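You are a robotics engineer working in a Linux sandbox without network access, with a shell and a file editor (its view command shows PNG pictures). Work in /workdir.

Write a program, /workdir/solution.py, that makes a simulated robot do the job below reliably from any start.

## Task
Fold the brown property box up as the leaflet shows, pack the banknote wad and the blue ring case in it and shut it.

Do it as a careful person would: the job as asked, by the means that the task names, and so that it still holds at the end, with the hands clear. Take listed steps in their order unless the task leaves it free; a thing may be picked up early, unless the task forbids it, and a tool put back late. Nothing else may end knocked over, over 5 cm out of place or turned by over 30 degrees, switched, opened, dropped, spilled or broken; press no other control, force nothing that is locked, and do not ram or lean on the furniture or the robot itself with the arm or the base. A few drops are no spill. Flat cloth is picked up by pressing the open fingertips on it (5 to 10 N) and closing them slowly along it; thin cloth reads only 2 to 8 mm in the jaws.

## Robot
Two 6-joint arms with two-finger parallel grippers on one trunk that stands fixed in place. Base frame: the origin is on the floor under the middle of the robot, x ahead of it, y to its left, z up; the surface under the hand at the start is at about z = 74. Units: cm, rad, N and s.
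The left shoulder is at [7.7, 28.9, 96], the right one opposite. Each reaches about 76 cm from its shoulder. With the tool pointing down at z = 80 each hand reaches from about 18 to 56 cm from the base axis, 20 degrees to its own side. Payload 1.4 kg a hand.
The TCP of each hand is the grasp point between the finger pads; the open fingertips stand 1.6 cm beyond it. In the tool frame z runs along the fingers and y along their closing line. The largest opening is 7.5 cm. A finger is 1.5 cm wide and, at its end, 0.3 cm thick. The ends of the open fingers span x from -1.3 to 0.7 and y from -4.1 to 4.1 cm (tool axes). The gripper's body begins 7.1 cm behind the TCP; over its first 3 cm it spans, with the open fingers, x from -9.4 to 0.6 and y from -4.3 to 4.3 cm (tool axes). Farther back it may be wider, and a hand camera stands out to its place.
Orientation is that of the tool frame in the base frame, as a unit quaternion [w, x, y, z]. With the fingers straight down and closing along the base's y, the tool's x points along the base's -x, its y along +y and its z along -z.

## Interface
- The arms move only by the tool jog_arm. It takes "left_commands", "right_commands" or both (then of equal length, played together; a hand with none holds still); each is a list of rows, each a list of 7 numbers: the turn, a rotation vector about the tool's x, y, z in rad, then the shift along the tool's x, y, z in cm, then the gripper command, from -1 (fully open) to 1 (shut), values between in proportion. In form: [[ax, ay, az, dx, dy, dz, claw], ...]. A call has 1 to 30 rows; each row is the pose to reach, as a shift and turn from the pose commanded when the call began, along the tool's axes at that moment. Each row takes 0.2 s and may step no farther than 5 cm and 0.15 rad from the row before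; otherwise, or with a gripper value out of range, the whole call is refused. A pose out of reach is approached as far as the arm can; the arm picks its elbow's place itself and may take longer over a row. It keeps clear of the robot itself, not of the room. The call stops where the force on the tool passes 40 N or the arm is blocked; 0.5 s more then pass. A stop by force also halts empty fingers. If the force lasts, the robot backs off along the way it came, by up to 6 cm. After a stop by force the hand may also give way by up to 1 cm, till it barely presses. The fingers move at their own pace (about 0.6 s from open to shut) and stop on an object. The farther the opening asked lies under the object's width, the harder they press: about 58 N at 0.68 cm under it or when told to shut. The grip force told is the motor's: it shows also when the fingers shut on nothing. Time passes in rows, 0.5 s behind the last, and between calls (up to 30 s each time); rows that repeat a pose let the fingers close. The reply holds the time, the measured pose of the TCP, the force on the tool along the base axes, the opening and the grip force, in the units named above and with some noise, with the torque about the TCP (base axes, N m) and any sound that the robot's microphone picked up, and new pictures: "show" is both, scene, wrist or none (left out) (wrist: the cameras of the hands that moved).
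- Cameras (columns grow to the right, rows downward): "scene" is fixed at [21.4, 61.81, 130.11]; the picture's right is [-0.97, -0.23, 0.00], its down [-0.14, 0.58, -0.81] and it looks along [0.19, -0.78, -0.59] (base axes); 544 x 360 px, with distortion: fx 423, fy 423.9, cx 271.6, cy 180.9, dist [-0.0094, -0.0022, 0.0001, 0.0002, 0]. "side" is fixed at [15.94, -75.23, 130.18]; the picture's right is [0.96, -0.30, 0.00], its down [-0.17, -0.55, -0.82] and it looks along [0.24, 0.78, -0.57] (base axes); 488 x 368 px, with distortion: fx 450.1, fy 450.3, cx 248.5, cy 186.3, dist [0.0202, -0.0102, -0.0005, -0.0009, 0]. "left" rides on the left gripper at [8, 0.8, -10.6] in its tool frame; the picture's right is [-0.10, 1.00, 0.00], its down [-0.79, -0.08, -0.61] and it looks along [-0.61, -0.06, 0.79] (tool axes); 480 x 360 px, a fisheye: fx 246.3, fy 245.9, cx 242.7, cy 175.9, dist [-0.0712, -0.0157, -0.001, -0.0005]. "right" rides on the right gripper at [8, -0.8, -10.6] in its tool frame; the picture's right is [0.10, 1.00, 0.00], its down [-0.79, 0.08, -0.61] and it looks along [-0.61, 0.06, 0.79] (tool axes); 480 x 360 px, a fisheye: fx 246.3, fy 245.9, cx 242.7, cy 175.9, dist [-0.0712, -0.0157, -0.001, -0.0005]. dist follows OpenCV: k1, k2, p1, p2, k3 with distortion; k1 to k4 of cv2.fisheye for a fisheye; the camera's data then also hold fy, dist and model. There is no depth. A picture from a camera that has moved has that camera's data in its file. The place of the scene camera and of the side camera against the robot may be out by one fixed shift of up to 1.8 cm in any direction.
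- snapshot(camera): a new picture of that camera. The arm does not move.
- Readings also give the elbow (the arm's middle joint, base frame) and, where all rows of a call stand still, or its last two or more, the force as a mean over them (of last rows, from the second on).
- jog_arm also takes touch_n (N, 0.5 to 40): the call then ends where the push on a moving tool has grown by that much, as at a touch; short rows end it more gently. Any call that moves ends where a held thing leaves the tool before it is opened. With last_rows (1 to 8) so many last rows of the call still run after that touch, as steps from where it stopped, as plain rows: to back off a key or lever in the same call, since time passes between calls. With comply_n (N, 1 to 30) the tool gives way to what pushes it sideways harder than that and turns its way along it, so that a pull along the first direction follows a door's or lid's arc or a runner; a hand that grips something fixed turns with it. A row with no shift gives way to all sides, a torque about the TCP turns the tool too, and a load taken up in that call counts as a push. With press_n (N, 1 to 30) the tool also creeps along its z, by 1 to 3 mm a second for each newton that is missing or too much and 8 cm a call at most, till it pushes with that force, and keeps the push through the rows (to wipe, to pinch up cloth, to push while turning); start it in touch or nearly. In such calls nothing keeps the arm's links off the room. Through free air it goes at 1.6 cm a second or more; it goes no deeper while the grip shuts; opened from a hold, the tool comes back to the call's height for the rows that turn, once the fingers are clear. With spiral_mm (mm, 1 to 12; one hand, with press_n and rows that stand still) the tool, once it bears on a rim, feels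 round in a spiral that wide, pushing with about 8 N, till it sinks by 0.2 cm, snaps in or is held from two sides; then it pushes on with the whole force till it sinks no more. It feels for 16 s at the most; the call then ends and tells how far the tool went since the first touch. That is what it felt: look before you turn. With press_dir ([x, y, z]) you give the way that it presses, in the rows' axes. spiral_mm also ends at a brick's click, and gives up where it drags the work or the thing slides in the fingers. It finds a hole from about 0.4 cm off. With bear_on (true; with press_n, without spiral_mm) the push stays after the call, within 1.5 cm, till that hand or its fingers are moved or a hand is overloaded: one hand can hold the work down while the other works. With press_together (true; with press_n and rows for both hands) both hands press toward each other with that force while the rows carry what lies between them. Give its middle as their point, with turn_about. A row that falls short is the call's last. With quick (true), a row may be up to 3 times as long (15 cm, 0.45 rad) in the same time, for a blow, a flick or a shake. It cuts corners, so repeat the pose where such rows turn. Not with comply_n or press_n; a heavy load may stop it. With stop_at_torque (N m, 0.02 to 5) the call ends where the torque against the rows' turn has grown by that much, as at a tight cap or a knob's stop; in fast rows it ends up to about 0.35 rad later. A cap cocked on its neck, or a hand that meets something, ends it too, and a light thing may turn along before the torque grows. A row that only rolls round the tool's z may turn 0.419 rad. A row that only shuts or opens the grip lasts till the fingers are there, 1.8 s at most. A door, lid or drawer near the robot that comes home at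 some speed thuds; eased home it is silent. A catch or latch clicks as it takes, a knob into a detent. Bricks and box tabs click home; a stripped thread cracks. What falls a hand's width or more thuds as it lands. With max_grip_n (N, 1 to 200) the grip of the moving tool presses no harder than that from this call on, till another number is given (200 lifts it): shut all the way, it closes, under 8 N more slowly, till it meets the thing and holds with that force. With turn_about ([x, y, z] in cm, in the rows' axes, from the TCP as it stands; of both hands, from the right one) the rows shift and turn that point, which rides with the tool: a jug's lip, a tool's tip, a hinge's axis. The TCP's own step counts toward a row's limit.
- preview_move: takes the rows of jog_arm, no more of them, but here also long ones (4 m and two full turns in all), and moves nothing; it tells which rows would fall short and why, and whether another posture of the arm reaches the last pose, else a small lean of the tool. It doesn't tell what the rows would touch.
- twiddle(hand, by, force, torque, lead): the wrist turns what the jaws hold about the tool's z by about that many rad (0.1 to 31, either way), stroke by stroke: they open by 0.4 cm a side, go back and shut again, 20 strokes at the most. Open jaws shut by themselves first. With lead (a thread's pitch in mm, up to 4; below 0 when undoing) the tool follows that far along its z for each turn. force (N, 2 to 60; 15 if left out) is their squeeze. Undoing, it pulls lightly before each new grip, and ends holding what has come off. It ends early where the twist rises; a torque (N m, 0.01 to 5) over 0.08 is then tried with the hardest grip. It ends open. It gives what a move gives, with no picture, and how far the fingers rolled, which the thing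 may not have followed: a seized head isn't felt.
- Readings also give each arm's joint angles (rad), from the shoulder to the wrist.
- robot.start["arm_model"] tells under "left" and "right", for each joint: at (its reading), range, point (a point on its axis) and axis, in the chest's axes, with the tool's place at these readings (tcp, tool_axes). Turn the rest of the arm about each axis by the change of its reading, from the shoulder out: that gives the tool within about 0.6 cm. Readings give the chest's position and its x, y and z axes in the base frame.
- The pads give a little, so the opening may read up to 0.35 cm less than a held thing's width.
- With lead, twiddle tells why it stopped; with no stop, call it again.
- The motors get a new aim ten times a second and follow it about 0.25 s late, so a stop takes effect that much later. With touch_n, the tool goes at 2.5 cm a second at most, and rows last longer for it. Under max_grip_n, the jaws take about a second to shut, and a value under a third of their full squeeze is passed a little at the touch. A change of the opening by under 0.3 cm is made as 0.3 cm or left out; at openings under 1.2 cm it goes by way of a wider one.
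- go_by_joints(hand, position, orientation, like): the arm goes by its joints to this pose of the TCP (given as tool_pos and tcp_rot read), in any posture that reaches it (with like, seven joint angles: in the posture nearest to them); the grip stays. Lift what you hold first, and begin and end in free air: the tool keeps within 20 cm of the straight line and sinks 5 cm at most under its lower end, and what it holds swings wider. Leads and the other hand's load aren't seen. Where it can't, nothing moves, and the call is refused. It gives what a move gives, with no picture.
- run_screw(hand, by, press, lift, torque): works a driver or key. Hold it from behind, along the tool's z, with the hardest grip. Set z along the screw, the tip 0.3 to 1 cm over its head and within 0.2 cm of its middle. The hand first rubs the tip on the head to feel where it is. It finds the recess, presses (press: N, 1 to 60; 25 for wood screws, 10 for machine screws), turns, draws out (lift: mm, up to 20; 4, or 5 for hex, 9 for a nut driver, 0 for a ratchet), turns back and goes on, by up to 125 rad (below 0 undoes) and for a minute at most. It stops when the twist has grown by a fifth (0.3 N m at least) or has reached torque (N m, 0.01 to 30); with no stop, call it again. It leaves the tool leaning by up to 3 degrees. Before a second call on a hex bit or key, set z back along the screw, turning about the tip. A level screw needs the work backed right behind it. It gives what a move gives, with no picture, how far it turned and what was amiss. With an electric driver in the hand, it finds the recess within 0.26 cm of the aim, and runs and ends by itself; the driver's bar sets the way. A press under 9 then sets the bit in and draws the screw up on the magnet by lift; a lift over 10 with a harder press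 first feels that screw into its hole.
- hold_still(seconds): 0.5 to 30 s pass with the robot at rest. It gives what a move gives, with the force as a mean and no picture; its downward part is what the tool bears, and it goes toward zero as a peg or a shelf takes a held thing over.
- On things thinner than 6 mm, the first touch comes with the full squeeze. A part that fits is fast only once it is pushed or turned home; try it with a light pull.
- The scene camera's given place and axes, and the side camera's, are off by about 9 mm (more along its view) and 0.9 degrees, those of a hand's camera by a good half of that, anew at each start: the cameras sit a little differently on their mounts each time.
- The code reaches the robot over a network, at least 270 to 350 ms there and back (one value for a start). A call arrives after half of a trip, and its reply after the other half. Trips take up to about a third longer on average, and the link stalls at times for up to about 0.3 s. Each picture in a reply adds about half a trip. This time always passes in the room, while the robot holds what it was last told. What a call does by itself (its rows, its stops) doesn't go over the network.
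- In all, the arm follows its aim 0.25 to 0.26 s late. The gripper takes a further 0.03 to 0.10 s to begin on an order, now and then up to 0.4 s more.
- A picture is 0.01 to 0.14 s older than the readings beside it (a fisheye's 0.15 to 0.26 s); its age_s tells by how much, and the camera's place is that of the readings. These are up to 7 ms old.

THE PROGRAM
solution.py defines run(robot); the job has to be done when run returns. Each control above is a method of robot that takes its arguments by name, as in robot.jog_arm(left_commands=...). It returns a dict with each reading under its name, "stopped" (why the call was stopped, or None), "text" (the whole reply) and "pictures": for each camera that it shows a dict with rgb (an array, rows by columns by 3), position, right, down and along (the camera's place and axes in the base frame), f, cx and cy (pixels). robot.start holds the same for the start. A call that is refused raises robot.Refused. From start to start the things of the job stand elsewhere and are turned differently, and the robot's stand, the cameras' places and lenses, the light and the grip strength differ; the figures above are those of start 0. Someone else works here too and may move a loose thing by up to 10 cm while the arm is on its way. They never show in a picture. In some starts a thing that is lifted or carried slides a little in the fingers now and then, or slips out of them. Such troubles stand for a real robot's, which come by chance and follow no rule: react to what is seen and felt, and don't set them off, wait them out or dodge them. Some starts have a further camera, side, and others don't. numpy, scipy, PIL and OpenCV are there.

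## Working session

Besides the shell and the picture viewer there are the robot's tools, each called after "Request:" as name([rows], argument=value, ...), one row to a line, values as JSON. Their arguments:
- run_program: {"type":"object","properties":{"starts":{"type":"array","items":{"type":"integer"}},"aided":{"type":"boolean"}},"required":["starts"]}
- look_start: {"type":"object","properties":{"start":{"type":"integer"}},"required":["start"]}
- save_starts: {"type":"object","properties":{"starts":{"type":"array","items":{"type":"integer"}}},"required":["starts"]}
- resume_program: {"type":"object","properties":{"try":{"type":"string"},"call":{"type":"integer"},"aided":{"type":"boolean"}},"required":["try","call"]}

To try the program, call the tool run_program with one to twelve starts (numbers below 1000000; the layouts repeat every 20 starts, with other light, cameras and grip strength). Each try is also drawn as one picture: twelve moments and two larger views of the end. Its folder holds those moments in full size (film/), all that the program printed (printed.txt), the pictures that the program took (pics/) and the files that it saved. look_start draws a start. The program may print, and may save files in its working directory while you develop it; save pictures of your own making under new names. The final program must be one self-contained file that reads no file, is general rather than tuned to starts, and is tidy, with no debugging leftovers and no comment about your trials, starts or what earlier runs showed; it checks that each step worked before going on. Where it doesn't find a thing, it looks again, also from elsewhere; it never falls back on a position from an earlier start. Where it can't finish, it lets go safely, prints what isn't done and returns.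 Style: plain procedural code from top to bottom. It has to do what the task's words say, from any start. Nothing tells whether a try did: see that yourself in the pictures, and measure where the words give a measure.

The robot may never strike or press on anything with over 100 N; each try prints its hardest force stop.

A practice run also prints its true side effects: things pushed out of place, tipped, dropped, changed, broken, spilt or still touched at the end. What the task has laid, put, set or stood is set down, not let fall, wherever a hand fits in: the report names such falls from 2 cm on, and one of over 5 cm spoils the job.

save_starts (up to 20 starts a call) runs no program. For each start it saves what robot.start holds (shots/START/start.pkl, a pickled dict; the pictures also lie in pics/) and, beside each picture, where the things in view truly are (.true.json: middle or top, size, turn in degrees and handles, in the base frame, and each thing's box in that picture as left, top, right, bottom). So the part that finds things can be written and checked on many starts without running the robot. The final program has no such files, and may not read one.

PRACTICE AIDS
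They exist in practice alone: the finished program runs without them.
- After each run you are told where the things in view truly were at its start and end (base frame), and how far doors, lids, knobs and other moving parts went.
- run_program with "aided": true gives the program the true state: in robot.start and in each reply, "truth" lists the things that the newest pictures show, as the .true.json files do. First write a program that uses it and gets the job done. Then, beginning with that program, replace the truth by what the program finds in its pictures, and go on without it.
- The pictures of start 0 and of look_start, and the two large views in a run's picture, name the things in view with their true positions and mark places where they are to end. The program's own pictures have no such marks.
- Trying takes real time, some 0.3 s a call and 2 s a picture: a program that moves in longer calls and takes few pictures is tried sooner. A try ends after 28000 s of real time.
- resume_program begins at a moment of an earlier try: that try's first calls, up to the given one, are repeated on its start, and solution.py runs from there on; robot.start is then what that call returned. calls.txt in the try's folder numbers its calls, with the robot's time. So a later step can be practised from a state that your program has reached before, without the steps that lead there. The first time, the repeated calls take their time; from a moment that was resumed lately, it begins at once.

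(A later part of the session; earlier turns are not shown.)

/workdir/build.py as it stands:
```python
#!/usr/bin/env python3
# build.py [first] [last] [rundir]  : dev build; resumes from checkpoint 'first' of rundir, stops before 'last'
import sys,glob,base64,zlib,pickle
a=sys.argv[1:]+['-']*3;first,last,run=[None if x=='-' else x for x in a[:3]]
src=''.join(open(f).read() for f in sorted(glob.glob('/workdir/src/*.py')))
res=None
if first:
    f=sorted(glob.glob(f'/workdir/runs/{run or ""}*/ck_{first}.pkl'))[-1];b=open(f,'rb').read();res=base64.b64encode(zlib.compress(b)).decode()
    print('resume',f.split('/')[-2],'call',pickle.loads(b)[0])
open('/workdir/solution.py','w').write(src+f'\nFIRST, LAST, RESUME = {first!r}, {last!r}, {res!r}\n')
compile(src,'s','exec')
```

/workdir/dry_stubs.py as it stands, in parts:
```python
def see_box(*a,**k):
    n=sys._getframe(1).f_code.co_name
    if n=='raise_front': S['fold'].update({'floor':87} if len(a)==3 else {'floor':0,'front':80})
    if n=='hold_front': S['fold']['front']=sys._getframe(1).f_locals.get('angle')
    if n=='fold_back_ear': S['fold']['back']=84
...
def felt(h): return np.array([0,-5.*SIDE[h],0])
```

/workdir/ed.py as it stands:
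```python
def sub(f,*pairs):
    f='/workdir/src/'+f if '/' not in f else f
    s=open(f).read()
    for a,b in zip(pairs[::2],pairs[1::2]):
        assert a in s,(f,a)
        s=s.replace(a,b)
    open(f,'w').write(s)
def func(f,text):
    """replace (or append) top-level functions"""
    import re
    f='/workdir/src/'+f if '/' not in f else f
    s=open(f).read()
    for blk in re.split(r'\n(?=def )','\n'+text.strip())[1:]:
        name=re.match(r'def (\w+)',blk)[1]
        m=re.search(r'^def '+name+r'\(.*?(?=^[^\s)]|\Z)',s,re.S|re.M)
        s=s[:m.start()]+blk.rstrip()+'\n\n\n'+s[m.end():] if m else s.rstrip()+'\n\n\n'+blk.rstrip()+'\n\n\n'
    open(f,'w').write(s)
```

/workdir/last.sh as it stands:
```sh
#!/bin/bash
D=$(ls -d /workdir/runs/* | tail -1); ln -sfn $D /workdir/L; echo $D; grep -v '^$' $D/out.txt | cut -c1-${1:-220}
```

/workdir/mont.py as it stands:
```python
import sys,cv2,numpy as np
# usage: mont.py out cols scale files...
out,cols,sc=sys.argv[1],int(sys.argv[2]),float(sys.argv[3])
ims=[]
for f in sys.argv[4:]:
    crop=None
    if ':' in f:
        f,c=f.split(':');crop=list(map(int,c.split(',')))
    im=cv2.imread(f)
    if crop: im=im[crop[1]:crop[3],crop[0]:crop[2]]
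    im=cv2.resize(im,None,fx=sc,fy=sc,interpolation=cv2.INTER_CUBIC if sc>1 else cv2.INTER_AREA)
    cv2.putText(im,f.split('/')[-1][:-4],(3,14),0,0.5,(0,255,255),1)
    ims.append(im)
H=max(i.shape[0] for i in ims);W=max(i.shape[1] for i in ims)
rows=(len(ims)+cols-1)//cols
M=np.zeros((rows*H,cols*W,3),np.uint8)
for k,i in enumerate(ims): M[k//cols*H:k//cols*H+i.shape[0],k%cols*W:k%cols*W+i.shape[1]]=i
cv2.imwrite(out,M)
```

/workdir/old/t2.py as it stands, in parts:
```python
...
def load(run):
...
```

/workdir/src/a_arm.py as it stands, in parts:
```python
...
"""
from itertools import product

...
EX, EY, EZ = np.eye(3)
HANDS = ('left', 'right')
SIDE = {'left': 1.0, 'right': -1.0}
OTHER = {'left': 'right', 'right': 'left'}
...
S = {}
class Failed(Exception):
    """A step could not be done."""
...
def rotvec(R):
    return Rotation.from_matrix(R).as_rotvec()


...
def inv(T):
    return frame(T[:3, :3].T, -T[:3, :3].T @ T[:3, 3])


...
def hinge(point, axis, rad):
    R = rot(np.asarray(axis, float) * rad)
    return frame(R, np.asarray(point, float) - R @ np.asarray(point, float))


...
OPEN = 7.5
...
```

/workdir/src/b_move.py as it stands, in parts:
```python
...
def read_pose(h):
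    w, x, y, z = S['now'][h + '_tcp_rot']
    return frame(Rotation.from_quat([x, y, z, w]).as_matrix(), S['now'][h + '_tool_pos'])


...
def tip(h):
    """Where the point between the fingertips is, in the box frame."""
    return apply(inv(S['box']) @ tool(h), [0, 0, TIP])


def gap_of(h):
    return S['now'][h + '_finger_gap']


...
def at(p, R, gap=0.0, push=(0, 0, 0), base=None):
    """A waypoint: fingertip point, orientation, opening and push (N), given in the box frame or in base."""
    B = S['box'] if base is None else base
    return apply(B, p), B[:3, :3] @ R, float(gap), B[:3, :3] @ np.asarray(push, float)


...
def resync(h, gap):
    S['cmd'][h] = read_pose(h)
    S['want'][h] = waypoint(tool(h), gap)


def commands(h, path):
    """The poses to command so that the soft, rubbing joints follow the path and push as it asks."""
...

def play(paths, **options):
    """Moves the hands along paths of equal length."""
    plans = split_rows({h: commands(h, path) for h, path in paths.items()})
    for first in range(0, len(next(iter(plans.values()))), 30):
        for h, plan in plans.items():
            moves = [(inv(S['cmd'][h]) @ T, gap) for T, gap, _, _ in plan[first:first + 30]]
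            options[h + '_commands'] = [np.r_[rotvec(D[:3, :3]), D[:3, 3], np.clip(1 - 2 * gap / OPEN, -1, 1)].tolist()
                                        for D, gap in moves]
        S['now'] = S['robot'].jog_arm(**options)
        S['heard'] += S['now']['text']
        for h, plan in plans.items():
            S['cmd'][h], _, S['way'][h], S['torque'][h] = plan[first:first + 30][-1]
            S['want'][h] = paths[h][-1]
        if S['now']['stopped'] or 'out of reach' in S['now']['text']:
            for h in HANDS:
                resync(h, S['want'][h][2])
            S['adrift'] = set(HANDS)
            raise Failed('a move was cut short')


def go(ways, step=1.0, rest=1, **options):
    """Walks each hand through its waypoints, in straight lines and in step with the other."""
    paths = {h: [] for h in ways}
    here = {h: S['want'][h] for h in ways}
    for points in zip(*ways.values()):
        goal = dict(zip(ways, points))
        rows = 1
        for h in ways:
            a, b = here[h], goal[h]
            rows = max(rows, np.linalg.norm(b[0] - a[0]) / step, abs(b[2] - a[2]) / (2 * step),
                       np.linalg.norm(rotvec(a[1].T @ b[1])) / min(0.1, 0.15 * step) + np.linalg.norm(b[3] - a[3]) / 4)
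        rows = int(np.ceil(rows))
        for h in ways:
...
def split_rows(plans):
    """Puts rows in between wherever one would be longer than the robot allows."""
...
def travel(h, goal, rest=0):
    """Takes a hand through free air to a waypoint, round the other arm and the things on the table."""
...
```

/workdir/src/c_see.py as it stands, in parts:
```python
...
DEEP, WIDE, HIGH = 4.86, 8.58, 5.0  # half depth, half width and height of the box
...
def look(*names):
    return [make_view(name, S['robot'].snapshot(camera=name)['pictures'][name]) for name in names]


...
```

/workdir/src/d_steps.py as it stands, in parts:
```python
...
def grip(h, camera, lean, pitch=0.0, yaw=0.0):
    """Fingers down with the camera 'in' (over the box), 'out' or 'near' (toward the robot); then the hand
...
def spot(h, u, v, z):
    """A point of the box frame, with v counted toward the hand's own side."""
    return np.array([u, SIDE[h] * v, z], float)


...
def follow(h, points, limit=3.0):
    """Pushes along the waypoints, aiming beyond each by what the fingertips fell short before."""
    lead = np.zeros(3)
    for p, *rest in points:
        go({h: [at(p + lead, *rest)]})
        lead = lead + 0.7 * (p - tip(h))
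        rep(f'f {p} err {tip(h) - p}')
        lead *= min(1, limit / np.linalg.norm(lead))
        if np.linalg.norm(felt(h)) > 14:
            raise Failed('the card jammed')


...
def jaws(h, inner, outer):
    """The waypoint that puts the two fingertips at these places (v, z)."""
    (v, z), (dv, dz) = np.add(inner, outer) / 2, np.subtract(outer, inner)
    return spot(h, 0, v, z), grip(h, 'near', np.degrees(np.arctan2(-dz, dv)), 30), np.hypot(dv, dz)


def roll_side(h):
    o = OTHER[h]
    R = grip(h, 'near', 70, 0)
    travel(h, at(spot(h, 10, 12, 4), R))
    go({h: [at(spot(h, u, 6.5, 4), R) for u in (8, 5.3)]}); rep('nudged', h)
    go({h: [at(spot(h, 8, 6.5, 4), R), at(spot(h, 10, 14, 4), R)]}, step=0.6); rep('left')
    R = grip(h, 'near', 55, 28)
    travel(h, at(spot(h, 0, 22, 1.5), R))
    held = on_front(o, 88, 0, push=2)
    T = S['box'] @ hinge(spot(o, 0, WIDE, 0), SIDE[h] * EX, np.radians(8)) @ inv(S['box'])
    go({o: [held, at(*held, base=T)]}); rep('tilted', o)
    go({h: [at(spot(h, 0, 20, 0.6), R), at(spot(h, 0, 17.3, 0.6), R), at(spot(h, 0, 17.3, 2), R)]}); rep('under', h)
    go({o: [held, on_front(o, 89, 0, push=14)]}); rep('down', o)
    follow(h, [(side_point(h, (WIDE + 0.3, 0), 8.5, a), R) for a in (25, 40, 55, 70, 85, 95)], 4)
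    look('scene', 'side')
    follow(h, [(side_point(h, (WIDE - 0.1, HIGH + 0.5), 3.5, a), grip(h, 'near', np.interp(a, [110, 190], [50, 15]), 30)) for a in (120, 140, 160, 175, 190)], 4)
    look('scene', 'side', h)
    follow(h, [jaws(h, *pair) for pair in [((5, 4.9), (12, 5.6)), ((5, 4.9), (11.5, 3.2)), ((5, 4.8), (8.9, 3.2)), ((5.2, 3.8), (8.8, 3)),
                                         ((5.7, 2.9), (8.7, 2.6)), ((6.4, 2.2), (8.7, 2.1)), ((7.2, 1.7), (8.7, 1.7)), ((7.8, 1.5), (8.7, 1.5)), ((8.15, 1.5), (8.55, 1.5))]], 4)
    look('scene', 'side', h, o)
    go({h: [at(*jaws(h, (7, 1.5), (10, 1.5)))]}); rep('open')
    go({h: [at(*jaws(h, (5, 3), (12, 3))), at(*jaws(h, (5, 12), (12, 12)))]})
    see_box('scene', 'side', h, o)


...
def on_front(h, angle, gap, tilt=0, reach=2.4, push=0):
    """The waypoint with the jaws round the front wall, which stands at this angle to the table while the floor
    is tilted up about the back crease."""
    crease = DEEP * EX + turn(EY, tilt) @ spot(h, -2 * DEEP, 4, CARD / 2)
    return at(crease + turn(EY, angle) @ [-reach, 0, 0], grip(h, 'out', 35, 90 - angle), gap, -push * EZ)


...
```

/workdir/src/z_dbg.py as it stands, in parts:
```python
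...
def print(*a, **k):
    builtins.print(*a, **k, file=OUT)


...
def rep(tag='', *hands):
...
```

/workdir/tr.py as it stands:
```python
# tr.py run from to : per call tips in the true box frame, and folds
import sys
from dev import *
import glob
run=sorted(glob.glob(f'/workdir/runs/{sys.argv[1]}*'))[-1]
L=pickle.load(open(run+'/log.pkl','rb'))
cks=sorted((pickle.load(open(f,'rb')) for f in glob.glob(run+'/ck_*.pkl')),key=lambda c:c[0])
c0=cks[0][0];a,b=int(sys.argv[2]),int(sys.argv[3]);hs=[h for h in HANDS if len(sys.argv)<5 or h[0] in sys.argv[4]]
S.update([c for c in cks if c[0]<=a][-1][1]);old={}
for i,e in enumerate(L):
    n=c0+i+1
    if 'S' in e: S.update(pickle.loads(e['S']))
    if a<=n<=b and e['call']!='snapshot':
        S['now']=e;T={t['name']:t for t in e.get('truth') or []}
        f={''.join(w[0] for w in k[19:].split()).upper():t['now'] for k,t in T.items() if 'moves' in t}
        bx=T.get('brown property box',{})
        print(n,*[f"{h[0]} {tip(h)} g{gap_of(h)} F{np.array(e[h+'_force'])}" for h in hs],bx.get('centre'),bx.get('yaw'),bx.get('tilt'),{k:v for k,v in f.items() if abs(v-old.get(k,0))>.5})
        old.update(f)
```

```bash
cd /workdir && ./last.sh 200 | tail -42; python3 tr.py 044 236 262 l | cut -c1-220; ls L/pics | grep png | tail -8
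```

```text
[197] f [-4.04 -5.21  1.6 ] err [ 0.03  0.03 -0.03] RFE=167
[198] f [-4.37 -5.12  1.6 ] err [ 0.12 -0.06  0.  ] RFE=171
[203] see RFE=97
[203] after ears 
[203] == before hold2
[206] pinched box [37.0, 0.8, 74.1] y1 t0  | r tip [-5.18 -4.17  2.38] err [ 0.08 -0.17 -0.06] gap 0.16
[212] see box [37.1, 0.7, 74.1] y0 t0 
[212] after hold2 
[212] == before ears2
[215] f [-2.75 11.11  1.6 ] err [-0.44 -0.01 -0.09] LFE=50
[216] f [-1.93  9.81  1.6 ] err [-0.04  0.11 -0.03] LFE=77
[217] f [-1.76  8.35  1.6 ] err [ 0.01  0.09 -0.01] LFE=97.5
[218] f [-2.07  6.96  1.6 ] err [0.47 0.08 0.06] LFE=118
[219] f [-2.73  6.02  1.6 ] err [0.29 0.01 0.1 ] LFE=138
[220] f [-3.41  5.49  1.6 ] err [ 0.1  -0.06 -0.01] LFE=152
[221] f [-4.04  5.21  1.6 ] err [ 0.21 -0.06 -0.1 ] LFE=162
[222] f [-4.37  5.12  1.6 ] err [ 0.05 -0.03  0.07] LFE=170
[227] see LFE=96.4
[227] after ears2 
[227] == before roll
[229] nudged back=92.2 | l tip [5.51 6.69 4.01] err [0.21 0.19 0.01] gap 0.0
[230] left back=84.5
[232] tilted box [37.2, 0.6, 75.2] y0 t8 front=87.7 RO=7.6 | r tip [-4.86 -4.53  3.  ] err [ 0.08 -0.14 -0.09] gap 0.16
[233] under  | l tip [ 0.02 17.4   2.01] err [0.02 0.1  0.01] gap 0.0
[234] down box [37.2, 0.4, 74.1] y0 t0 front=89.3 LI=6 LO=11.9 LT=6.5 RO=0.9 | r tip [-4.68 -4.32  2.52] err [ 0.22 -0.32  0.04] gap 0.16
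[235] f [ 0.   16.58  3.59] err [ 0.02  0.16 -0.08] LI=8.7 LO=18.2 LT=9.6
[236] f [ 0.   15.39  5.46] err [0.06 0.03 0.02] LI=7.7 LO=32.5 LT=8.6
[237] f [ 0.   13.76  6.96] err [ 0.04 -0.01 -0.07] LO=47.8
[238] f [ 0.   11.79  7.99] err [-0.03  0.02  0.07] LI=6.6 LO=63.2 LT=7.4
[239] f [0.   9.62 8.47] err [ 0.05 -0.05  0.11] LO=78.5
[240] f [0.   8.14 8.47] err [-0.01  0.   -0.12] LO=88.8 LT=6.5
[243] f [0.   6.73 8.53] err [0.23 0.2  0.07] LI=12 LO=90.7 LT=13.9
[244] f [0.   5.8  7.75] err [0.22 0.12 0.22] LI=13.7 LT=30.4
[245] f [0.   5.19 6.7 ] err [ 0.22 -0.1   0.12] LT=52.3
[246] f [0.   4.99 5.81] err [ 0.2  -0.29  0.27] LI=12.8 LT=66.8
[247] f [0.   5.03 4.89] err [ 0.28 -0.45  0.33] LI=11.7 LT=82.3
[251] f [0.   8.5  5.25] err [-0.03  0.02 -0.14] LBE=86.2 LI=3.2 LO=42.6 LT=48.3
[252] f [0.   8.25 4.05] err [0.04 0.94 0.06] LO=31.4 LT=50.6
[253] f [0.   6.95 4.  ] err [ 0.1   3.32 -1.07] LI=-3.8 LO=21.5 LT=111
[254] >> ['stopped in row 4 (left hand): the held thing left the tool; the commanded pose is now the measured one']
play:311 < go:329 < follow:917 < roll_side:974 < <lambda>:1130 Failed('a move was cut short')
[254] cpu 4.36
236 l [-0.06 15.28  5.48] g0.0 F[ 2.7  2.  -3.1] [37.2, 0.4, 74.1] -90.0 0 {'LIW': 7.7, 'RFE': 96.8, 'LWT': 8.6, 'FW': 89.3, 'LOW': 32.5, 'ROW': 0.9, 'RBE': 95.8, 'LFE': 96.4, 'LBE': 93.9, 'BW': 84.0}
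237 l [-0.08 13.6   6.89] g0.0 F[ 2.8  2.4 -3.1] [37.2, 0.4, 74.1] -90.0 0 {'LIW': 7.1, 'LWT': 7.9, 'LOW': 47.8}
238 l [-0.15 11.66  8.06] g0.0 F[ 1.8  1.7 -3. ] [37.2, 0.4, 74.1] -90.0 0 {'LOW': 63.2}
239 l [-0.07  9.42  8.57] g0.0 F[ 2.3  1.5 -3.7] [37.2, 0.4, 74.1] -90.0 0 {'LOW': 78.5}
240 l [-0.14  8.    8.34] g0.0 F[-2.1  2.9  2.9] [37.2, 0.4, 74.1] -90.0 0 {'LIW': 5.8, 'LWT': 6.5, 'LOW': 88.8}
243 l [0.24 6.93 8.6 ] g0.0 F[ 2.1  1.3 -5. ] [37.2, 0.4, 74.1] -90.0 0 {'LIW': 12.0, 'LWT': 13.9, 'LOW': 90.7}
244 l [0.22 5.91 7.97] g0.0 F[-0.2  2.3 -2.1] [37.2, 0.4, 74.1] -90.0 0 {'LIW': 13.7, 'LWT': 30.4}
245 l [0.22 5.09 6.82] g0.0 F[-2.6  4.2  2. ] [37.2, 0.4, 74.1] -90.0 0 {'LWT': 52.3}
246 l [0.2  4.7  6.08] g0.0 F[-2.   4.2  2.2] [37.2, 0.4, 74.1] -90.0 0 {'LIW': 12.8, 'LWT': 66.8}
247 l [0.28 4.59 5.22] g0.0 F[-1.5  2.7  2.1] [37.2, 0.4, 74.1] -90.0 0 {'LIW': 11.7, 'LWT': 82.3}
251 l [-0.03  8.52  5.11] g7.07 F[-2.9  4.9  0.3] [37.2, 0.4, 74.1] -90.0 0 {'LIW': 3.2, 'LWT': 48.3, 'LOW': 42.6, 'LBE': 86.2}
252 l [0.14 9.33 4.11] g6.79 F[ 2.1 -1.1  0.4] [37.2, 0.4, 74.1] -90.0 0 {'LWT': 50.6, 'LOW': 31.4}
253 l [ 0.2  10.41  2.93] g4.08 F[0.4 8.  6.4] [37.2, 0.4, 74.1] -90.0 0 {'LIW': -3.8, 'LWT': 110.8, 'LOW': 21.5}
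254 l [ 0.17 10.61  3.69] g3.59 F[0.4 0.5 0.5] [37.4, 0.6, 74.2] -90.0 1 {'LIW': -0.2, 'LWT': 60.2, 'LOW': 38.0, 'FW': 88.9}
262_side.png
263_left.png
265_left.png
280_scene.png
281_side.png
287_scene.png
288_side.png
289_left.png
```

View /workdir/L/film.png

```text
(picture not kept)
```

```bash
cd /workdir && python3 tr.py 044 247 262 r | cut -c1-220; python3 -c "
import pickle
L=pickle.load(open('L/log.pkl','rb'));print(L[-1]['text'][:900]);print(L[-1]['stopped']); print([t for t in L[-1]['truth'] if 'top' in t['name'] or 'inner' in t['name']])"; python3 mont.py m.png 3 1 L/pics/287_scene.png L/pics/288_side.png L/pics/289_left.png
```

```text
247 r [-4.65 -4.29  2.54] g0.16 F[-3.8 -2.5 15. ] [37.2, 0.4, 74.1] -90.0 0 {'LIW': 11.7, 'LWT': 82.3, 'RFE': 96.8, 'LOW': 90.6, 'FW': 89.4, 'LFE': 96.4, 'LBE': 93.9, 'ROW': 0.9, 'RBE': 95.8, 'BW': 84.0}
251 r [-4.69 -4.32  2.53] g0.16 F[-4.2 -2.  15.9] [37.2, 0.4, 74.1] -90.0 0 {'LIW': 3.2, 'LWT': 48.3, 'LOW': 42.6, 'LBE': 86.2}
252 r [-4.69 -4.32  2.53] g0.16 F[-4.4 -2.  16.9] [37.2, 0.4, 74.1] -90.0 0 {'LWT': 50.6, 'LOW': 31.4}
253 r [-4.64 -4.37  2.53] g0.16 F[-4.  -1.8 16.8] [37.2, 0.4, 74.1] -90.0 0 {'LIW': -3.8, 'LWT': 110.8, 'LOW': 21.5}
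254 r [-4.42 -3.9   2.86] g0.16 F[-1.1 -0.4  0.8] [37.4, 0.6, 74.2] -90.0 1 {'LIW': -0.2, 'LWT': 60.2, 'LOW': 38.0, 'FW': 88.9}
t: 484.4
left_tool_pos: [35.97, 9.87, 80.17]
left_tcp_rot: [0.298, -0.044, 0.954, 0.0]
left_force: [0.4, 0.5, 0.5]
left_ft_torque: [0.12, 0.05, -0.01]
left_finger_gap: 3.59
left_finger_force: 0.2
left_joint angles: [0.696, 0.326, 0.0, 2.283, 0.059, 1.965, 0.693]
left_elbow: [13.99, 23.29, 121.01]
right_tool_pos: [32.25, -4.78, 78.06]
right_tcp_rot: [0.21, -0.659, 0.683, 0.235]
right_force: [-1.1, -0.4, 0.8]
right_ft_torque: [0.0, -0.06, 0.02]
right_finger_gap: 0.16
right_finger_force: 59.0
right_joint angles: [0.611, 0.445, 0.0, 2.217, 0.098, 1.044, -0.819]
right_elbow: [16.91, -22.31, 119.81]
left joints allow a turn about the tool's z of: [2.967, -1.222]
chest position: [-0.01, -0.02, 96.01]
chest axes: [[1.0, 0.0, 0.0], [0.0, 1.0, -0.0001], [0.0, 0.0001, 1.0]]
stopped in row 4 (left hand): the held thing left the tool; the commanded pose is now the measured one
stopped in row 4 (left hand): the held thing left the tool; the commanded pose is now the measured one
[{'name': 'brown property box left inner wall', 'centre': [37.5, 12.7, 80.2], 'handles': [[37.5, 12.4, 81.9]], 'moves': 'turns', 'axis': [1.0, -0.01, 0.0], 'pivot': [37.5, 13.0, 77.8], 'now': -0.2, 'shut_open': [90.0, 0.0]}, {'name': 'brown property box left wall top', 'centre': [37.5, 13.1, 77.6], 'moves': 'turns', 'axis': [1.0, -0.01, 0.0], 'pivot': [37.5, 13.1, 77.4], 'now': 60.2, 'shut_open': [90.0, 0.0]}, {'name': 'brown property box right wall top', 'centre': [37.3, -13.2, 74.2], 'moves': 'turns', 'axis': [-1.0, 0.01, 0.0], 'pivot': [37.3, -13.0, 74.2], 'now': 0.1, 'shut_open': [90.0, 0.0]}, {'name': 'brown property box right inner wall', 'centre': [37.3, -15.9, 74.2], 'handles':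 [[37.3, -17.6, 74.2]], 'moves': 'turns', 'axis': [-1.0, 0.01, 0.0], 'pivot': [37.3, -13.5, 74.2], 'now': 0.3, 'shut_open': [90.0, 0.0]}]
```

View /workdir/m.png

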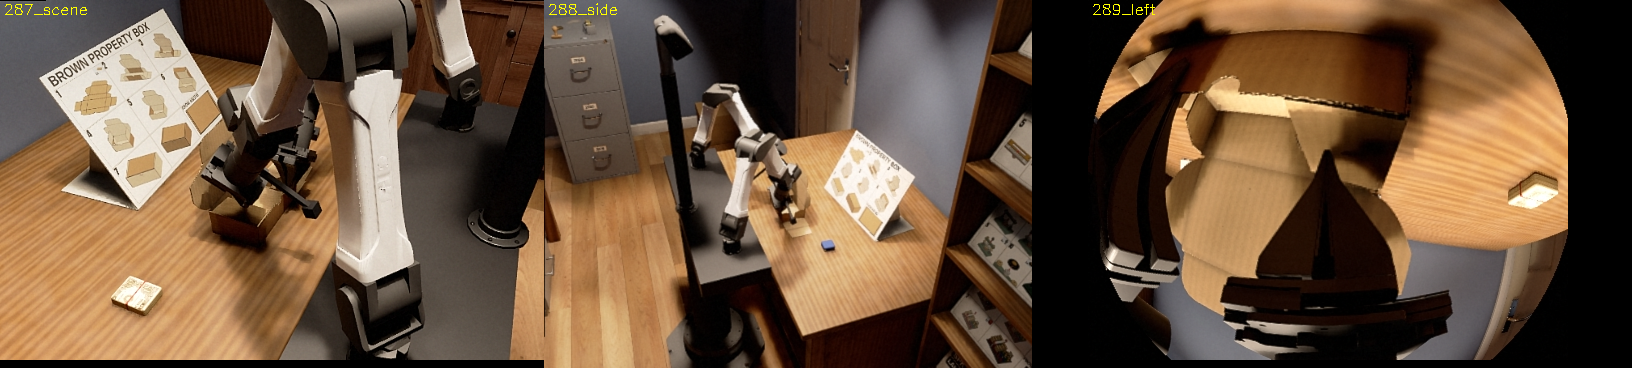

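```bash
cd /workdir && cat > /tmp/e.py <<'EOF'
from ed import *
func('d_steps.py','''
def roll_side(h):
    o = OTHER[h]
    R = grip(h, 'near', 70, 0)
    if S['fold']['back'] < 82:
        travel(h, at(spot(h, 10, 12, 4), R))
        go({h: [at(spot(h, u, 6.5, 4), R) for u in (8, 5.3)]}); rep('nudged', h)
        go({h: [at(spot(h, 8, 6.5, 4), R), at(spot(h, 10, 14, 4), R)]}, step=0.6); rep('left')
    R = grip(h, 'near', 55, 28)
    travel(h, at(spot(h, 0, 22, 1.5), R))
    held = on_front(o, 88, 0, push=2)
    T = S['box'] @ hinge(spot(o, 0, WIDE, 0), SIDE[h] * EX, np.radians(8)) @ inv(S['box'])
    go({o: [held, at(*held, base=T)]}); rep('tilted', o)
    go({h: [at(spot(h, 0, 20, 0.6), R), at(spot(h, 0, 16.5, 0.6), R), at(spot(h, 0, 16.5, 2), R)]}); rep('under', h)
    go({o: [held, on_front(o, 89, 0, push=14)]}); rep('down', o)
    go({h: [at(*jaws(h, *pair)) for pair in [((15.8, 3.2), (16.3, 2.4)), ((14, 5.4), (15.5, 2.7)), ((11.8, 7), (13.8, 3)),
                                             ((9.5, 7.6), (11.8, 3)), ((8.2, 7.9), (10.4, 3))]]}); rep('up', h)
    follow(h, [jaws(h, *pair) for pair in [((6.8, 7.9), (9.2, 3)), ((5.8, 7.1), (8.8, 3)), ((5.3, 6), (8.7, 3)), ((5.2, 4.8), (8.7, 3)), ((5.4, 3.8), (8.7, 2.8)),
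                                         ((5.9, 2.9), (8.7, 2.5)), ((6.5, 2.2), (8.7, 2.1)), ((7.2, 1.7), (8.7, 1.7)), ((7.8, 1.5), (8.7, 1.5)), ((8.15, 1.5), (8.55, 1.5))]], 4)
    look('scene', 'side', h, o)
    go({h: [at(*jaws(h, (7, 1.5), (10, 1.5)))]}); rep('open')
    go({h: [at(*jaws(h, (5, 3), (12, 3))), at(*jaws(h, (5, 12), (12, 12)))]})
    see_box('scene', 'side', h, o)
''')
sub('d_steps.py',"rep(f'f {p} err {tip(h) - p}')","rep(f'f {p} err {tip(h) - p} g{gap_of(h)} F{felt(h).round(1)}')")
EOF
PYTHONPATH=. python3 /tmp/e.py && ./build.py roll hold3 044 && ./dry.py
```

```text
resume 044_start13 call 227
('l', 'roll_side:962') room*10,arm,slab,table,hand,box [ 3.21 15.79 14.45  2.47 13.96  0.  ]
('l', 'roll_side:963') room*10,arm,slab,table,hand,box [ 3.2  16.11 14.99  2.47 14.34  0.  ]
 dry done
```

Request:
resume_program(try="044_start13", call=227, aided=true)

```text
start 13: the program ran to its end; ended at 475 s after 16 calls; force stops 0; side effects: property box front is still touched; property box left side is still touched; property box left inner is still touched; picture: runs/045_start13/film.png
truly, at the start (base frame, cm): brown property box middle [31.1, -2.1, 74.1], turned -105.0 degrees; banknote wad middle [44.8, 27.8, 74.9], turned 92.0 degrees; brown property box inside top [31.5, -2.2, 74.2], turned -105.0 degrees; blue ring case middle [43.9, -28.7, 75.2], turned 85.0 degrees; brown property box right back ear middle [35.4, -14.0, 74.1], turned to 0.0 degrees (shut 90.0, open 0.0); brown property box right lid wing middle [42.9, -15.1, 74.1], turned to 0.0 degrees (shut 90.0, open 0.0); brown property box right inner wall middle [26.9, -18.0, 74.1], turned to -0.0 degrees (shut 90.0, open 0.0); brown property box right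 wall top middle [27.6, -15.5, 74.1], turned to -0.0 degrees (shut 90.0, open 0.0); brown property box right outer wall middle [28.3, -12.8, 74.1], turned to -0.0 degrees (shut 90.0, open 0.0); brown property box left front ear middle [26.8, 9.8, 74.1], turned to -0.0 degrees (shut 90.0, open 0.0); brown property box left outer wall middle [33.9, 8.7, 74.1], turned to -0.0 degrees (shut 90.0, open 0.0); brown property box left wall top middle [34.6, 11.3, 74.1], turned to -0.0 degrees (shut 90.0, open 0.0); brown property box back wall middle [38.2, -3.9, 74.1], turned to -0.0 degrees (shut 90.0, open 0.0); brown property box lid middle [45.2, -5.8, 74.1], turned to -0.0 degrees (shut 90.0, open 0.0); brown property box front wall middle [24.0, -0.2, 74.1], turned to 0.0 degrees (shut 90.0, open 0.0); brown property box left inner wall middle [35.3, 13.9, 74.1], turned to -0.0 degrees (shut 90.0, open 0.0)
truly, at the end (base frame, cm): brown property box middle [37.2, 0.4, 74.1], turned -90.0 degrees; banknote wad middle [44.9, 27.8, 74.9], turned 92.0 degrees; brown property box inside top [37.6, 0.4, 74.2], turned -90.0 degrees; blue ring case middle [43.9, -28.7, 75.2], turned 85.0 degrees; brown property box left inner wall middle [37.3, 8.0, 76.8], turned to 79.3 degrees (shut 90.0, open 0.0); brown property box left outer wall middle [37.3, 9.0, 76.6], turned to 90.0 degrees (shut 90.0, open 0.0); brown property box left wall top middle [37.3, 8.8, 79.1], turned to 87.3 degrees (shut 90.0, open 0.0); brown property box left front ear middle [34.5, 8.8, 76.4], turned to 89.5 degrees (shut 90.0, open 0.0); brown property box right front ear middle [34.4, -7.6, 76.4], turned to 96.8 degrees (shut 90.0, open 0.0); brown property box left back ear middle [40.3, 8.8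, 76.6], turned to 89.5 degrees (shut 90.0, open 0.0); brown property box front wall middle [32.4, 0.5, 76.6], turned to 89.5 degrees (shut 90.0, open 0.0); brown property box right outer wall middle [37.1, -10.7, 74.1], turned to 1.0 degrees (shut 90.0, open 0.0); brown property box right back ear middle [40.2, -7.7, 76.6], turned to 95.8 degrees (shut 90.0, open 0.0); brown property box left lid wing middle [43.1, 10.0, 83.9], turned to -0.1 degrees (shut 90.0, open 0.0); brown property box back wall middle [42.3, 0.4, 76.6], turned to 84.5 degrees (shut 90.0, open 0.0); brown property box right wall top middle [37.1, -13.4, 74.2], turned to 0.1 degrees (shut 90.0, open 0.0)
truly, parts that move: brown property box right back ear turns from 90 (shut) to 0 (open) degrees: 0 at the start, -17.9 to 169.8 on the way, 95.8 at the end; brown property box right lid wing turns from 90 (shut) to 0 (open) degrees: 0 at the start, 0 to 3.9 on the way, 0.7 at the end; brown property box right inner wall turns from 90 (shut) to 0 (open) degrees: -0 at the start, -0 to 3.8 on the way, 0.3 at the end; brown property box right wall top turns from 90 (shut) to 0 (open) degrees: -0 at the start, -0.3 to 3.9 on the way, 0.1 at the end; brown property box right outer wall turns from 90 (shut) to 0 (open) degrees: -0 at the start, -1 to 7.2 on the way, 1 at the end; brown property box left front ear turns from 90 (shut) to 0 (open) degrees: -0 at the start, -0 to 170.3 on the way, 89.5 at the end; brown property box left outer wall turns from 90 (shut) to 0 (open) degrees: -0 at the start, -0 to 90.7 on the way, 90 at the end; brown property box left wall top turns from 90 (shut) to 0 (open) degrees: -0 at the start, -0 to 98.2 on the way, 87.3 at the end
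```

```bash
cd /workdir && ./last.sh 200 | tail -42; python3 -c "
import pickle
L=pickle.load(open('L/log.pkl','rb'));print(L[-1]['text'][:900])"
```

```text
/workdir/runs/045_start13
[227] == before roll
[229] nudged box [37.1, 0.7, 74.1] y0 t0 back=92.2 front=79.7 LBE=93.9 LFE=96.4 RBE=95.8 RFE=97 RO=0.9 | l tip [5.53 6.68 4.01] err [0.23 0.18 0.01] gap 0.0
[230] left back=84.5
[232] tilted box [37.1, 0.6, 75.2] y0 t7 front=87.7 RO=7.2 | r tip [-4.85 -4.53  3.01] err [ 0.1  -0.14 -0.07] gap 0.16
[233] under LI=1.9 LO=4.8 LT=2.2 | l tip [ 0.07 16.61  2.04] err [0.07 0.11 0.04] gap 0.0
[234] down box [37.2, 0.5, 74.1] y0 t0 front=89.5 LI=7.8 LO=13.7 LT=8.5 RO=0.9 | r tip [-4.66 -4.25  2.55] err [ 0.24 -0.25  0.07] gap 0.16
[235] up LI=5.4 LO=89.9 LT=6.1 | l tip [0.29 9.33 5.42] err [ 0.29  0.03 -0.03] gap 5.49
[236] f [0.   8.   5.45] err [ 0.31  0.27 -0.26] g5.46 F[-0.1 -1.5 -0.4] LI=12.6 LT=19.6
[237] f [0.   7.3  5.05] err [0.22 0.01 0.2 ] g5.17 F[-0.6 -0.5  0.5] LFE=97.3 LT=40.4
[238] f [0.  7.  4.5] err [ 0.22 -0.12  0.46] g4.55 F[ 0.6 -2.2 -2.3] LT=58.4
[239] f [0.   6.95 3.9 ] err [ 0.21 -0.24  0.32] g3.82 F[-0.3 -0.7 -1. ] LI=10.9 LT=84.1
[240] f [0.   7.05 3.3 ] err [ 0.14 -0.29  0.21] g3.43 F[ 0.8 -1.3 -2.9] LI=19.7 LT=94
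[241] f [0.  7.3 2.7] err [ 0.1  -0.3   0.12] g2.81 F[ 0.1 -0.4 -2.4] LBE=92.9 LFE=96.4 LI=39.1 LT=96.1
[242] f [0.   7.6  2.15] err [-0.09 -0.26 -0.07] g2.24 F[-0.2  0.4 -1.1] LBE=89.7 LFE=92.2 LI=55 LT=98.2
[243] >> ['stopped in row 2 (left hand): the held thing left the tool; the commanded pose is now the measured one']
play:311 < go:329 < follow:917 < roll_side:973 < <lambda>:1129 Failed('a move was cut short')
[243] cpu 0.86
t: 474.5
left_tool_pos: [35.76, 7.02, 78.61]
left_tcp_rot: [0.295, -0.023, 0.954, -0.046]
left_force: [-0.4, 0.7, 1.7]
left_ft_torque: [-0.59, -0.04, -0.18]
left_finger_gap: 1.3
left_finger_force: 52.2
left_joint angles: [0.73, 0.394, 0.0, 2.283, -0.056, 1.897, 0.689]
left_elbow: [15.0, 21.89, 120.41]
right_tool_pos: [32.09, -4.9, 77.98]
right_tcp_rot: [0.205, -0.658, 0.685, 0.235]
right_force: [-0.4, -0.9, 2.4]
right_ft_torque: [0.3, -0.14, 0.02]
right_finger_gap: 0.16
right_finger_force: 59.5
right_joint angles: [0.613, 0.447, 0.0, 2.215, 0.108, 1.045, -0.819]
right_elbow: [17.01, -22.3, 119.79]
left joints allow a turn about the tool's z of: [2.793, -1.396]
chest position: [-0.02, -0.02, 96.01]
chest axes: [[1.0, 0.0, 0.0001], [0.0, 1.0, 0.0], [-0.0001, 0.0, 1.0]]
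stopped in row 2 (left hand): the held thing left the tool; the commanded pose is now the measured one
```

```bash
cd /workdir && tail -4 L/calls.txt | cut -c1-400; python3 -c "
import pickle
L=pickle.load(open('L/log.pkl','rb'))
for e in L[-9:]: print(e['t'],e['left_finger_gap'],e['left_finger_force'],e['left_force'],e['left_ft_torque'],e['right_force'])"; cat L/printed.txt | head; ls L/film; python3 mont.py m.png 2 1 $(ls L/film/* | tail -2)
```

```text
240 469.8 s jog_arm
241 471.3 s jog_arm
242 472.6 s jog_arm
243 474.5 s jog_arm
461.5 5.49 0.0 [0.1, 2.0, 2.9] [0.03, 0.02, -0.04] [-2.4, -1.4, 16.7]
463.0 5.46 0.1 [-0.4, 1.1, -1.3] [-0.01, 0.01, 0.01] [-1.8, -1.6, 16.1]
464.4 5.17 0.1 [0.8, 1.7, -3.8] [-0.06, 0.03, 0.01] [-2.0, -0.9, 16.6]
466.1 4.55 0.1 [-0.3, 2.0, -3.1] [-0.09, 0.05, 0.0] [-2.4, -1.9, 17.1]
468.3 3.82 1.0 [0.1, 1.5, -2.1] [-0.06, -0.03, 0.02] [-2.4, -0.9, 17.8]
469.8 3.43 0.1 [-4.1, 3.7, 3.4] [-0.06, -0.01, -0.02] [-2.0, -0.8, 16.2]
471.3 2.81 0.2 [-2.2, 2.9, 2.2] [-0.13, -0.05, -0.01] [-2.3, -0.5, 16.2]
472.6 2.24 0.2 [-2.6, 1.9, 1.6] [-0.1, -0.07, 0.03] [-1.3, -0.7, 15.4]
474.5 1.3 52.2 [-0.4, 0.7, 1.7] [-0.59, -0.04, -0.18] [-0.4, -0.9, 2.4]
00_200s.png
01_211s.png
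02_239s.png
03_253s.png
04_283s.png
05_299s.png
06_331s.png
07_352s.png
08_391s.png
09_412s.png
10_458s.png
11_475s.png
```

```bash
cd /workdir && cat > /tmp/e.py <<'EOF'
from ed import *
func('b_move.py','''
def play(paths, **options):
    """Moves the hands along paths of equal length."""
    plans = {h: commands(h, path) for h, path in paths.items()}
    slips = 0
    while any(plans.values()):
        plans = split_rows(plans)
        for h, plan in plans.items():
            moves = [(inv(S['cmd'][h]) @ T, gap) for T, gap, _, _ in plan[:30]]
            options[h + '_commands'] = [np.r_[rotvec(D[:3, :3]), D[:3, 3], np.clip(1 - 2 * gap / OPEN, -1, 1)].tolist()
                                        for D, gap in moves]
        S['now'] = S['robot'].jog_arm(**options)
        S['heard'] += S['now']['text']
        for h, plan in plans.items():
            S['cmd'][h], _, S['way'][h], S['torque'][h] = plan[:30][-1]
            S['want'][h] = paths[h][-1]
        if not S['now']['stopped'] and 'out of reach' not in S['now']['text']:
            plans = {h: plan[30:] for h, plan in plans.items()}
            continue
        S['adrift'] = set(HANDS)
        slips += 1
        if 'left the tool' not in S['now']['text'] or slips > 3:
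            for h in HANDS:
                resync(h, S['want'][h][2])
            raise Failed('a move was cut short')
        # Card that springs out from between the fingers stops both hands; they take up their work again.
        done = int(re.search(r'row (\\d+)', S['now']['stopped'])[1]) - 1
        count = len(next(iter(plans.values()))) - done
        S['cmd'] = {h: read_pose(h) for h in HANDS}
        paths = {h: [S['want'][h]] for h in HANDS}
        plans = {h: plans[h][done:] if h in plans else commands(h, paths[h]) * count for h in HANDS}
''')
sub('a_arm.py','from itertools import product','import re\nfrom itertools import product')
sub('d_steps.py',"g{gap_of(h)} F","g{gap_of(h)}/{S[\"now\"][h+\"_finger_force\"]} F")
EOF
PYTHONPATH=. python3 /tmp/e.py && ./build.py roll hold3 044
```

```text
resume 044_start13 call 227
```

Request:
resume_program(try="044_start13", call=227, aided=true)

```text
start 13: the program ran to its end; ended at 477 s after 18 calls; force stops 0; side effects: property box front is still touched; property box left side is still touched; property box left inner is still touched; picture: runs/046_start13/film.png
truly, at the start (base frame, cm): brown property box middle [31.1, -2.1, 74.1], turned -105.0 degrees; banknote wad middle [44.8, 27.8, 74.9], turned 92.0 degrees; brown property box inside top [31.5, -2.2, 74.2], turned -105.0 degrees; blue ring case middle [43.9, -28.7, 75.2], turned 85.0 degrees; brown property box right back ear middle [35.4, -14.0, 74.1], turned to 0.0 degrees (shut 90.0, open 0.0); brown property box right lid wing middle [42.9, -15.1, 74.1], turned to 0.0 degrees (shut 90.0, open 0.0); brown property box right inner wall middle [26.9, -18.0, 74.1], turned to -0.0 degrees (shut 90.0, open 0.0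); brown property box right wall top middle [27.6, -15.5, 74.1], turned to -0.0 degrees (shut 90.0, open 0.0); brown property box right outer wall middle [28.3, -12.8, 74.1], turned to -0.0 degrees (shut 90.0, open 0.0); brown property box left front ear middle [26.8, 9.8, 74.1], turned to -0.0 degrees (shut 90.0, open 0.0); brown property box left outer wall middle [33.9, 8.7, 74.1], turned to -0.0 degrees (shut 90.0, open 0.0); brown property box left wall top middle [34.6, 11.3, 74.1], turned to -0.0 degrees (shut 90.0, open 0.0); brown property box back wall middle [38.2, -3.9, 74.1], turned to -0.0 degrees (shut 90.0, open 0.0); brown property box lid middle [45.2, -5.8, 74.1], turned to -0.0 degrees (shut 90.0, open 0.0); brown property box front wall middle [24.0, -0.2, 74.1], turned to 0.0 degrees (shut 90.0, open 0.0); brown property box left inner wall middle [35.3, 13.9, 74.1], turned to -0.0 degrees (shut 90.0, open 0.0)
truly, at the end (base frame, cm): brown property box middle [37.3, 0.5, 74.1], turned -90.0 degrees; banknote wad middle [44.9, 27.8, 74.9], turned 92.0 degrees; brown property box inside top [37.7, 0.5, 74.2], turned -90.0 degrees; blue ring case middle [43.9, -28.7, 75.2], turned 85.0 degrees; brown property box left inner wall middle [37.3, 8.6, 76.8], turned to 108.9 degrees (shut 90.0, open 0.0); brown property box left outer wall middle [37.3, 9.1, 76.6], turned to 89.7 degrees (shut 90.0, open 0.0); brown property box left wall top middle [37.3, 8.8, 79.2], turned to 71.4 degrees (shut 90.0, open 0.0); brown property box left front ear middle [34.5, 8.9, 76.5], turned to 89.4 degrees (shut 90.0, open 0.0); brown property box right front ear middle [34.4, -7.6, 76.5], turned to 96.8 degrees (shut 90.0, open 0.0); brown property box left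 back ear middle [40.3, 8.8, 76.6], turned to 89.4 degrees (shut 90.0, open 0.0); brown property box front wall middle [32.4, 0.5, 76.6], turned to 89.1 degrees (shut 90.0, open 0.0); brown property box right outer wall middle [37.2, -10.6, 74.1], turned to 1.0 degrees (shut 90.0, open 0.0); brown property box right back ear middle [40.2, -7.7, 76.6], turned to 95.7 degrees (shut 90.0, open 0.0); brown property box left lid wing middle [43.1, 10.0, 83.9], turned to -0.1 degrees (shut 90.0, open 0.0); brown property box back wall middle [42.4, 0.5, 76.6], turned to 84.5 degrees (shut 90.0, open 0.0); brown property box right wall top middle [37.2, -13.3, 74.2], turned to 0.1 degrees (shut 90.0, open 0.0)
truly, parts that move: brown property box right back ear turns from 90 (shut) to 0 (open) degrees: 0 at the start, 0 to 95.8 on the way, 95.7 at the end; brown property box right lid wing turns from 90 (shut) to 0 (open) degrees: 0 at the start, 0 to 0.7 on the way, 0.7 at the end; brown property box right inner wall turns from 90 (shut) to 0 (open) degrees: -0 at the start, -0 to 0.3 on the way, 0.3 at the end; brown property box right wall top turns from 90 (shut) to 0 (open) degrees: -0 at the start, -0 to 0.1 on the way, 0.1 at the end; brown property box right outer wall turns from 90 (shut) to 0 (open) degrees: -0 at the start, -0 to 7.4 on the way, 1 at the end; brown property box left front ear turns from 90 (shut) to 0 (open) degrees: -0 at the start, -0 to 97.1 on the way, 89.4 at the end; brown property box left outer wall turns from 90 (shut) to 0 (open) degrees: -0 at the start, -0 to 90.7 on the way, 89.7 at the end; brown property box left wall top turns from 90 (shut) to 0 (open) degrees: -0 at the start, -0 to 99.1 on the way, 71.4 at the end
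```

```bash
cd /workdir && ./last.sh 200 | tail -14
```

```text
[234] down box [37.2, 0.5, 74.1] y0 t0 front=89.1 LI=7.6 LO=14.3 LT=8.3 RO=0.9 | r tip [-4.64 -4.26  2.53] err [ 0.26 -0.26  0.06] gap 0.16
[235] up LI=5.3 LO=89.7 LT=6.1 | l tip [0.16 9.42 5.38] err [ 0.16  0.12 -0.07] gap 5.46
[236] f [0.   8.   5.45] err [ 0.28  0.3  -0.13] g5.46/0.1 F[ 1.  -3.  -0.5] LI=12.4 LO=90.7 LT=18.2
[237] f [0.   7.3  5.05] err [0.31 0.04 0.15] g5.17/0.1 F[-0.2 -1.1 -0. ] LT=41.4
[238] f [0.  7.  4.5] err [ 0.3  -0.22  0.42] g4.55/0.1 F[-0.6 -0.5  0. ] LT=61
[239] f [0.   6.95 3.9 ] err [ 0.13 -0.24  0.28] g3.85/0.7 F[-0.3 -0.8 -0.8] LI=11 LT=84.2
[240] f [0.   7.05 3.3 ] err [ 0.1  -0.21  0.12] g3.51/0.1 F[ 0.2 -0.9 -1.8] LI=21.4 LT=93.8
[241] f [0.  7.3 2.7] err [ 0.1  -0.21  0.14] g2.65/0.4 F[-0.5 -0.2 -1.3] LBE=92.7 LI=40.5 LT=96.3
[242] f [0.   7.6  2.15] err [ 0.03 -0.16  0.13] g2.26/0.1 F[ 0.9 -0.8 -3.8] LBE=89.5 LFE=92.5 LI=54.4 LO=89.5 LT=98.3
[243] f [0.   7.95 1.7 ] err [ 0.05 -0.3   0.39] g1.53/4.6 F[ 2.3 -1.  -5.6] back=85.5 LFE=89.4 LI=64.1
[244] f [0.   8.25 1.5 ] err [-0.03 -0.37  0.43] g1.12/22.2 F[ 3.9 -1.1 -7.8] back=84.5 LBE=90.4 LFE=90.6 LI=88.2 LT=81.1
[245] f [0.   8.35 1.5 ] err [ 0.05 -0.25  0.48] g0.57/56.7 F[  6.4  -2.2 -12.5] box [37.3, 0.5, 74.1] y0 t0 LBE=89.4 LFE=89.4 LI=109 LT=71.3
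follow:935 < roll_side:986 < <lambda>:1142 Failed('the card jammed')
[245] cpu 0.77
```

```bash
cd /workdir && cat > /tmp/e.py <<'EOF'
from ed import *
sub('d_steps.py',""", ((7.2, 1.7), (8.7, 1.7)), ((7.8, 1.5), (8.7, 1.5)), ((8.15, 1.5), (8.55, 1.5))]], 4)
    look('scene', 'side', h, o)
    go({h: [at(*jaws(h, (7, 1.5), (10, 1.5)))]}); rep('open')
""","""]], 4)
    for v in (7.2, 7.8, 8.3):
        go({h: [at(*jaws(h, (v, 1.9), (8.6, 1.9)))]}, rest=2); rep(f'shut {S["now"][h+"_finger_force"]}', h)
    look(h, o)
    go({h: [at(*jaws(h, (7, 1.9), (10, 1.9)))]}, rest=3); rep('open')
""")
EOF
PYTHONPATH=. python3 /tmp/e.py && ./build.py roll hold3 044
```

```text
resume 044_start13 call 227
```

Request:
resume_program(try="044_start13", call=227, aided=true)

```text
start 13: the program ran to its end; ended at 488 s after 27 calls; force stops 0; side effects: property box front is still touched; picture: runs/047_start13/film.png
truly, at the start (base frame, cm): brown property box middle [31.1, -2.1, 74.1], turned -105.0 degrees; banknote wad middle [44.8, 27.8, 74.9], turned 92.0 degrees; brown property box inside top [31.5, -2.2, 74.2], turned -105.0 degrees; blue ring case middle [43.9, -28.7, 75.2], turned 85.0 degrees; brown property box right back ear middle [35.4, -14.0, 74.1], turned to 0.0 degrees (shut 90.0, open 0.0); brown property box right lid wing middle [42.9, -15.1, 74.1], turned to 0.0 degrees (shut 90.0, open 0.0); brown property box right inner wall middle [26.9, -18.0, 74.1], turned to -0.0 degrees (shut 90.0, open 0.0); brown property box right wall top middle [27.6, -15.5, 74.1], turned to -0.0 degrees (shut 90.0, open 0.0); brown property box right outer wall middle [28.3, -12.8, 74.1], turned to -0.0 degrees (shut 90.0, open 0.0); brown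 property box left front ear middle [26.8, 9.8, 74.1], turned to -0.0 degrees (shut 90.0, open 0.0); brown property box left outer wall middle [33.9, 8.7, 74.1], turned to -0.0 degrees (shut 90.0, open 0.0); brown property box left wall top middle [34.6, 11.3, 74.1], turned to -0.0 degrees (shut 90.0, open 0.0); brown property box back wall middle [38.2, -3.9, 74.1], turned to -0.0 degrees (shut 90.0, open 0.0); brown property box lid middle [45.2, -5.8, 74.1], turned to -0.0 degrees (shut 90.0, open 0.0); brown property box front wall middle [24.0, -0.2, 74.1], turned to 0.0 degrees (shut 90.0, open 0.0); brown property box left inner wall middle [35.3, 13.9, 74.1], turned to -0.0 degrees (shut 90.0, open 0.0)
truly, at the end (base frame, cm): brown property box middle [37.3, 0.4, 74.1], turned -90.0 degrees; banknote wad middle [44.9, 27.8, 74.9], turned 92.0 degrees; brown property box inside top [37.7, 0.4, 74.2], turned -90.0 degrees; blue ring case middle [43.9, -28.7, 75.2], turned 85.0 degrees; brown property box right front ear middle [34.4, -7.7, 76.5], turned to 96.8 degrees (shut 90.0, open 0.0); brown property box front wall middle [32.4, 0.5, 76.6], turned to 88.8 degrees (shut 90.0, open 0.0); brown property box left lid wing middle [43.3, 9.9, 83.9], turned to -0.1 degrees (shut 90.0, open 0.0); brown property box left inner wall middle [37.4, 9.6, 79.1], turned to 58.9 degrees (shut 90.0, open 0.0); brown property box right outer wall middle [37.2, -10.7, 74.1], turned to 1.0 degrees (shut 90.0, open 0.0); brown property box right back ear middle [40.3, -7.7, 76.6], turned to 95.8 degrees (shut 90.0, open 0.0); brown property box left wall top middle [37.4, 12.0, 78.3], turned to 54.7 degrees (shut 90.0, open 0.0); brown property box right wall top middle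 [37.2, -13.4, 74.2], turned to 0.1 degrees (shut 90.0, open 0.0); brown property box left front ear middle [34.6, 8.8, 76.5], turned to 89.3 degrees (shut 90.0, open 0.0); brown property box back wall middle [42.4, 0.4, 76.6], turned to 84.0 degrees (shut 90.0, open 0.0); brown property box left outer wall middle [37.4, 10.5, 76.1], turned to 51.9 degrees (shut 90.0, open 0.0); brown property box left back ear middle [40.4, 8.9, 76.6], turned to 86.2 degrees (shut 90.0, open 0.0)
truly, parts that move: brown property box right back ear turns from 90 (shut) to 0 (open) degrees: 0 at the start, 0 to 95.8 on the way, 95.8 at the end; brown property box right lid wing turns from 90 (shut) to 0 (open) degrees: 0 at the start, 0 to 0.7 on the way, 0.7 at the end; brown property box right inner wall turns from 90 (shut) to 0 (open) degrees: -0 at the start, -0 to 0.3 on the way, 0.3 at the end; brown property box right wall top turns from 90 (shut) to 0 (open) degrees: -0 at the start, -0 to 0.1 on the way, 0.1 at the end; brown property box right outer wall turns from 90 (shut) to 0 (open) degrees: -0 at the start, -0 to 7.4 on the way, 1 at the end; brown property box left front ear turns from 90 (shut) to 0 (open) degrees: -0 at the start, -0 to 97.1 on the way, 89.3 at the end; brown property box left outer wall turns from 90 (shut) to 0 (open) degrees: -0 at the start, -0 to 90.7 on the way, 51.9 at the end; brown property box left wall top turns from 90 (shut) to 0 (open) degrees: -0 at the start, -0 to 99.4 on the way, 54.7 at the end
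```

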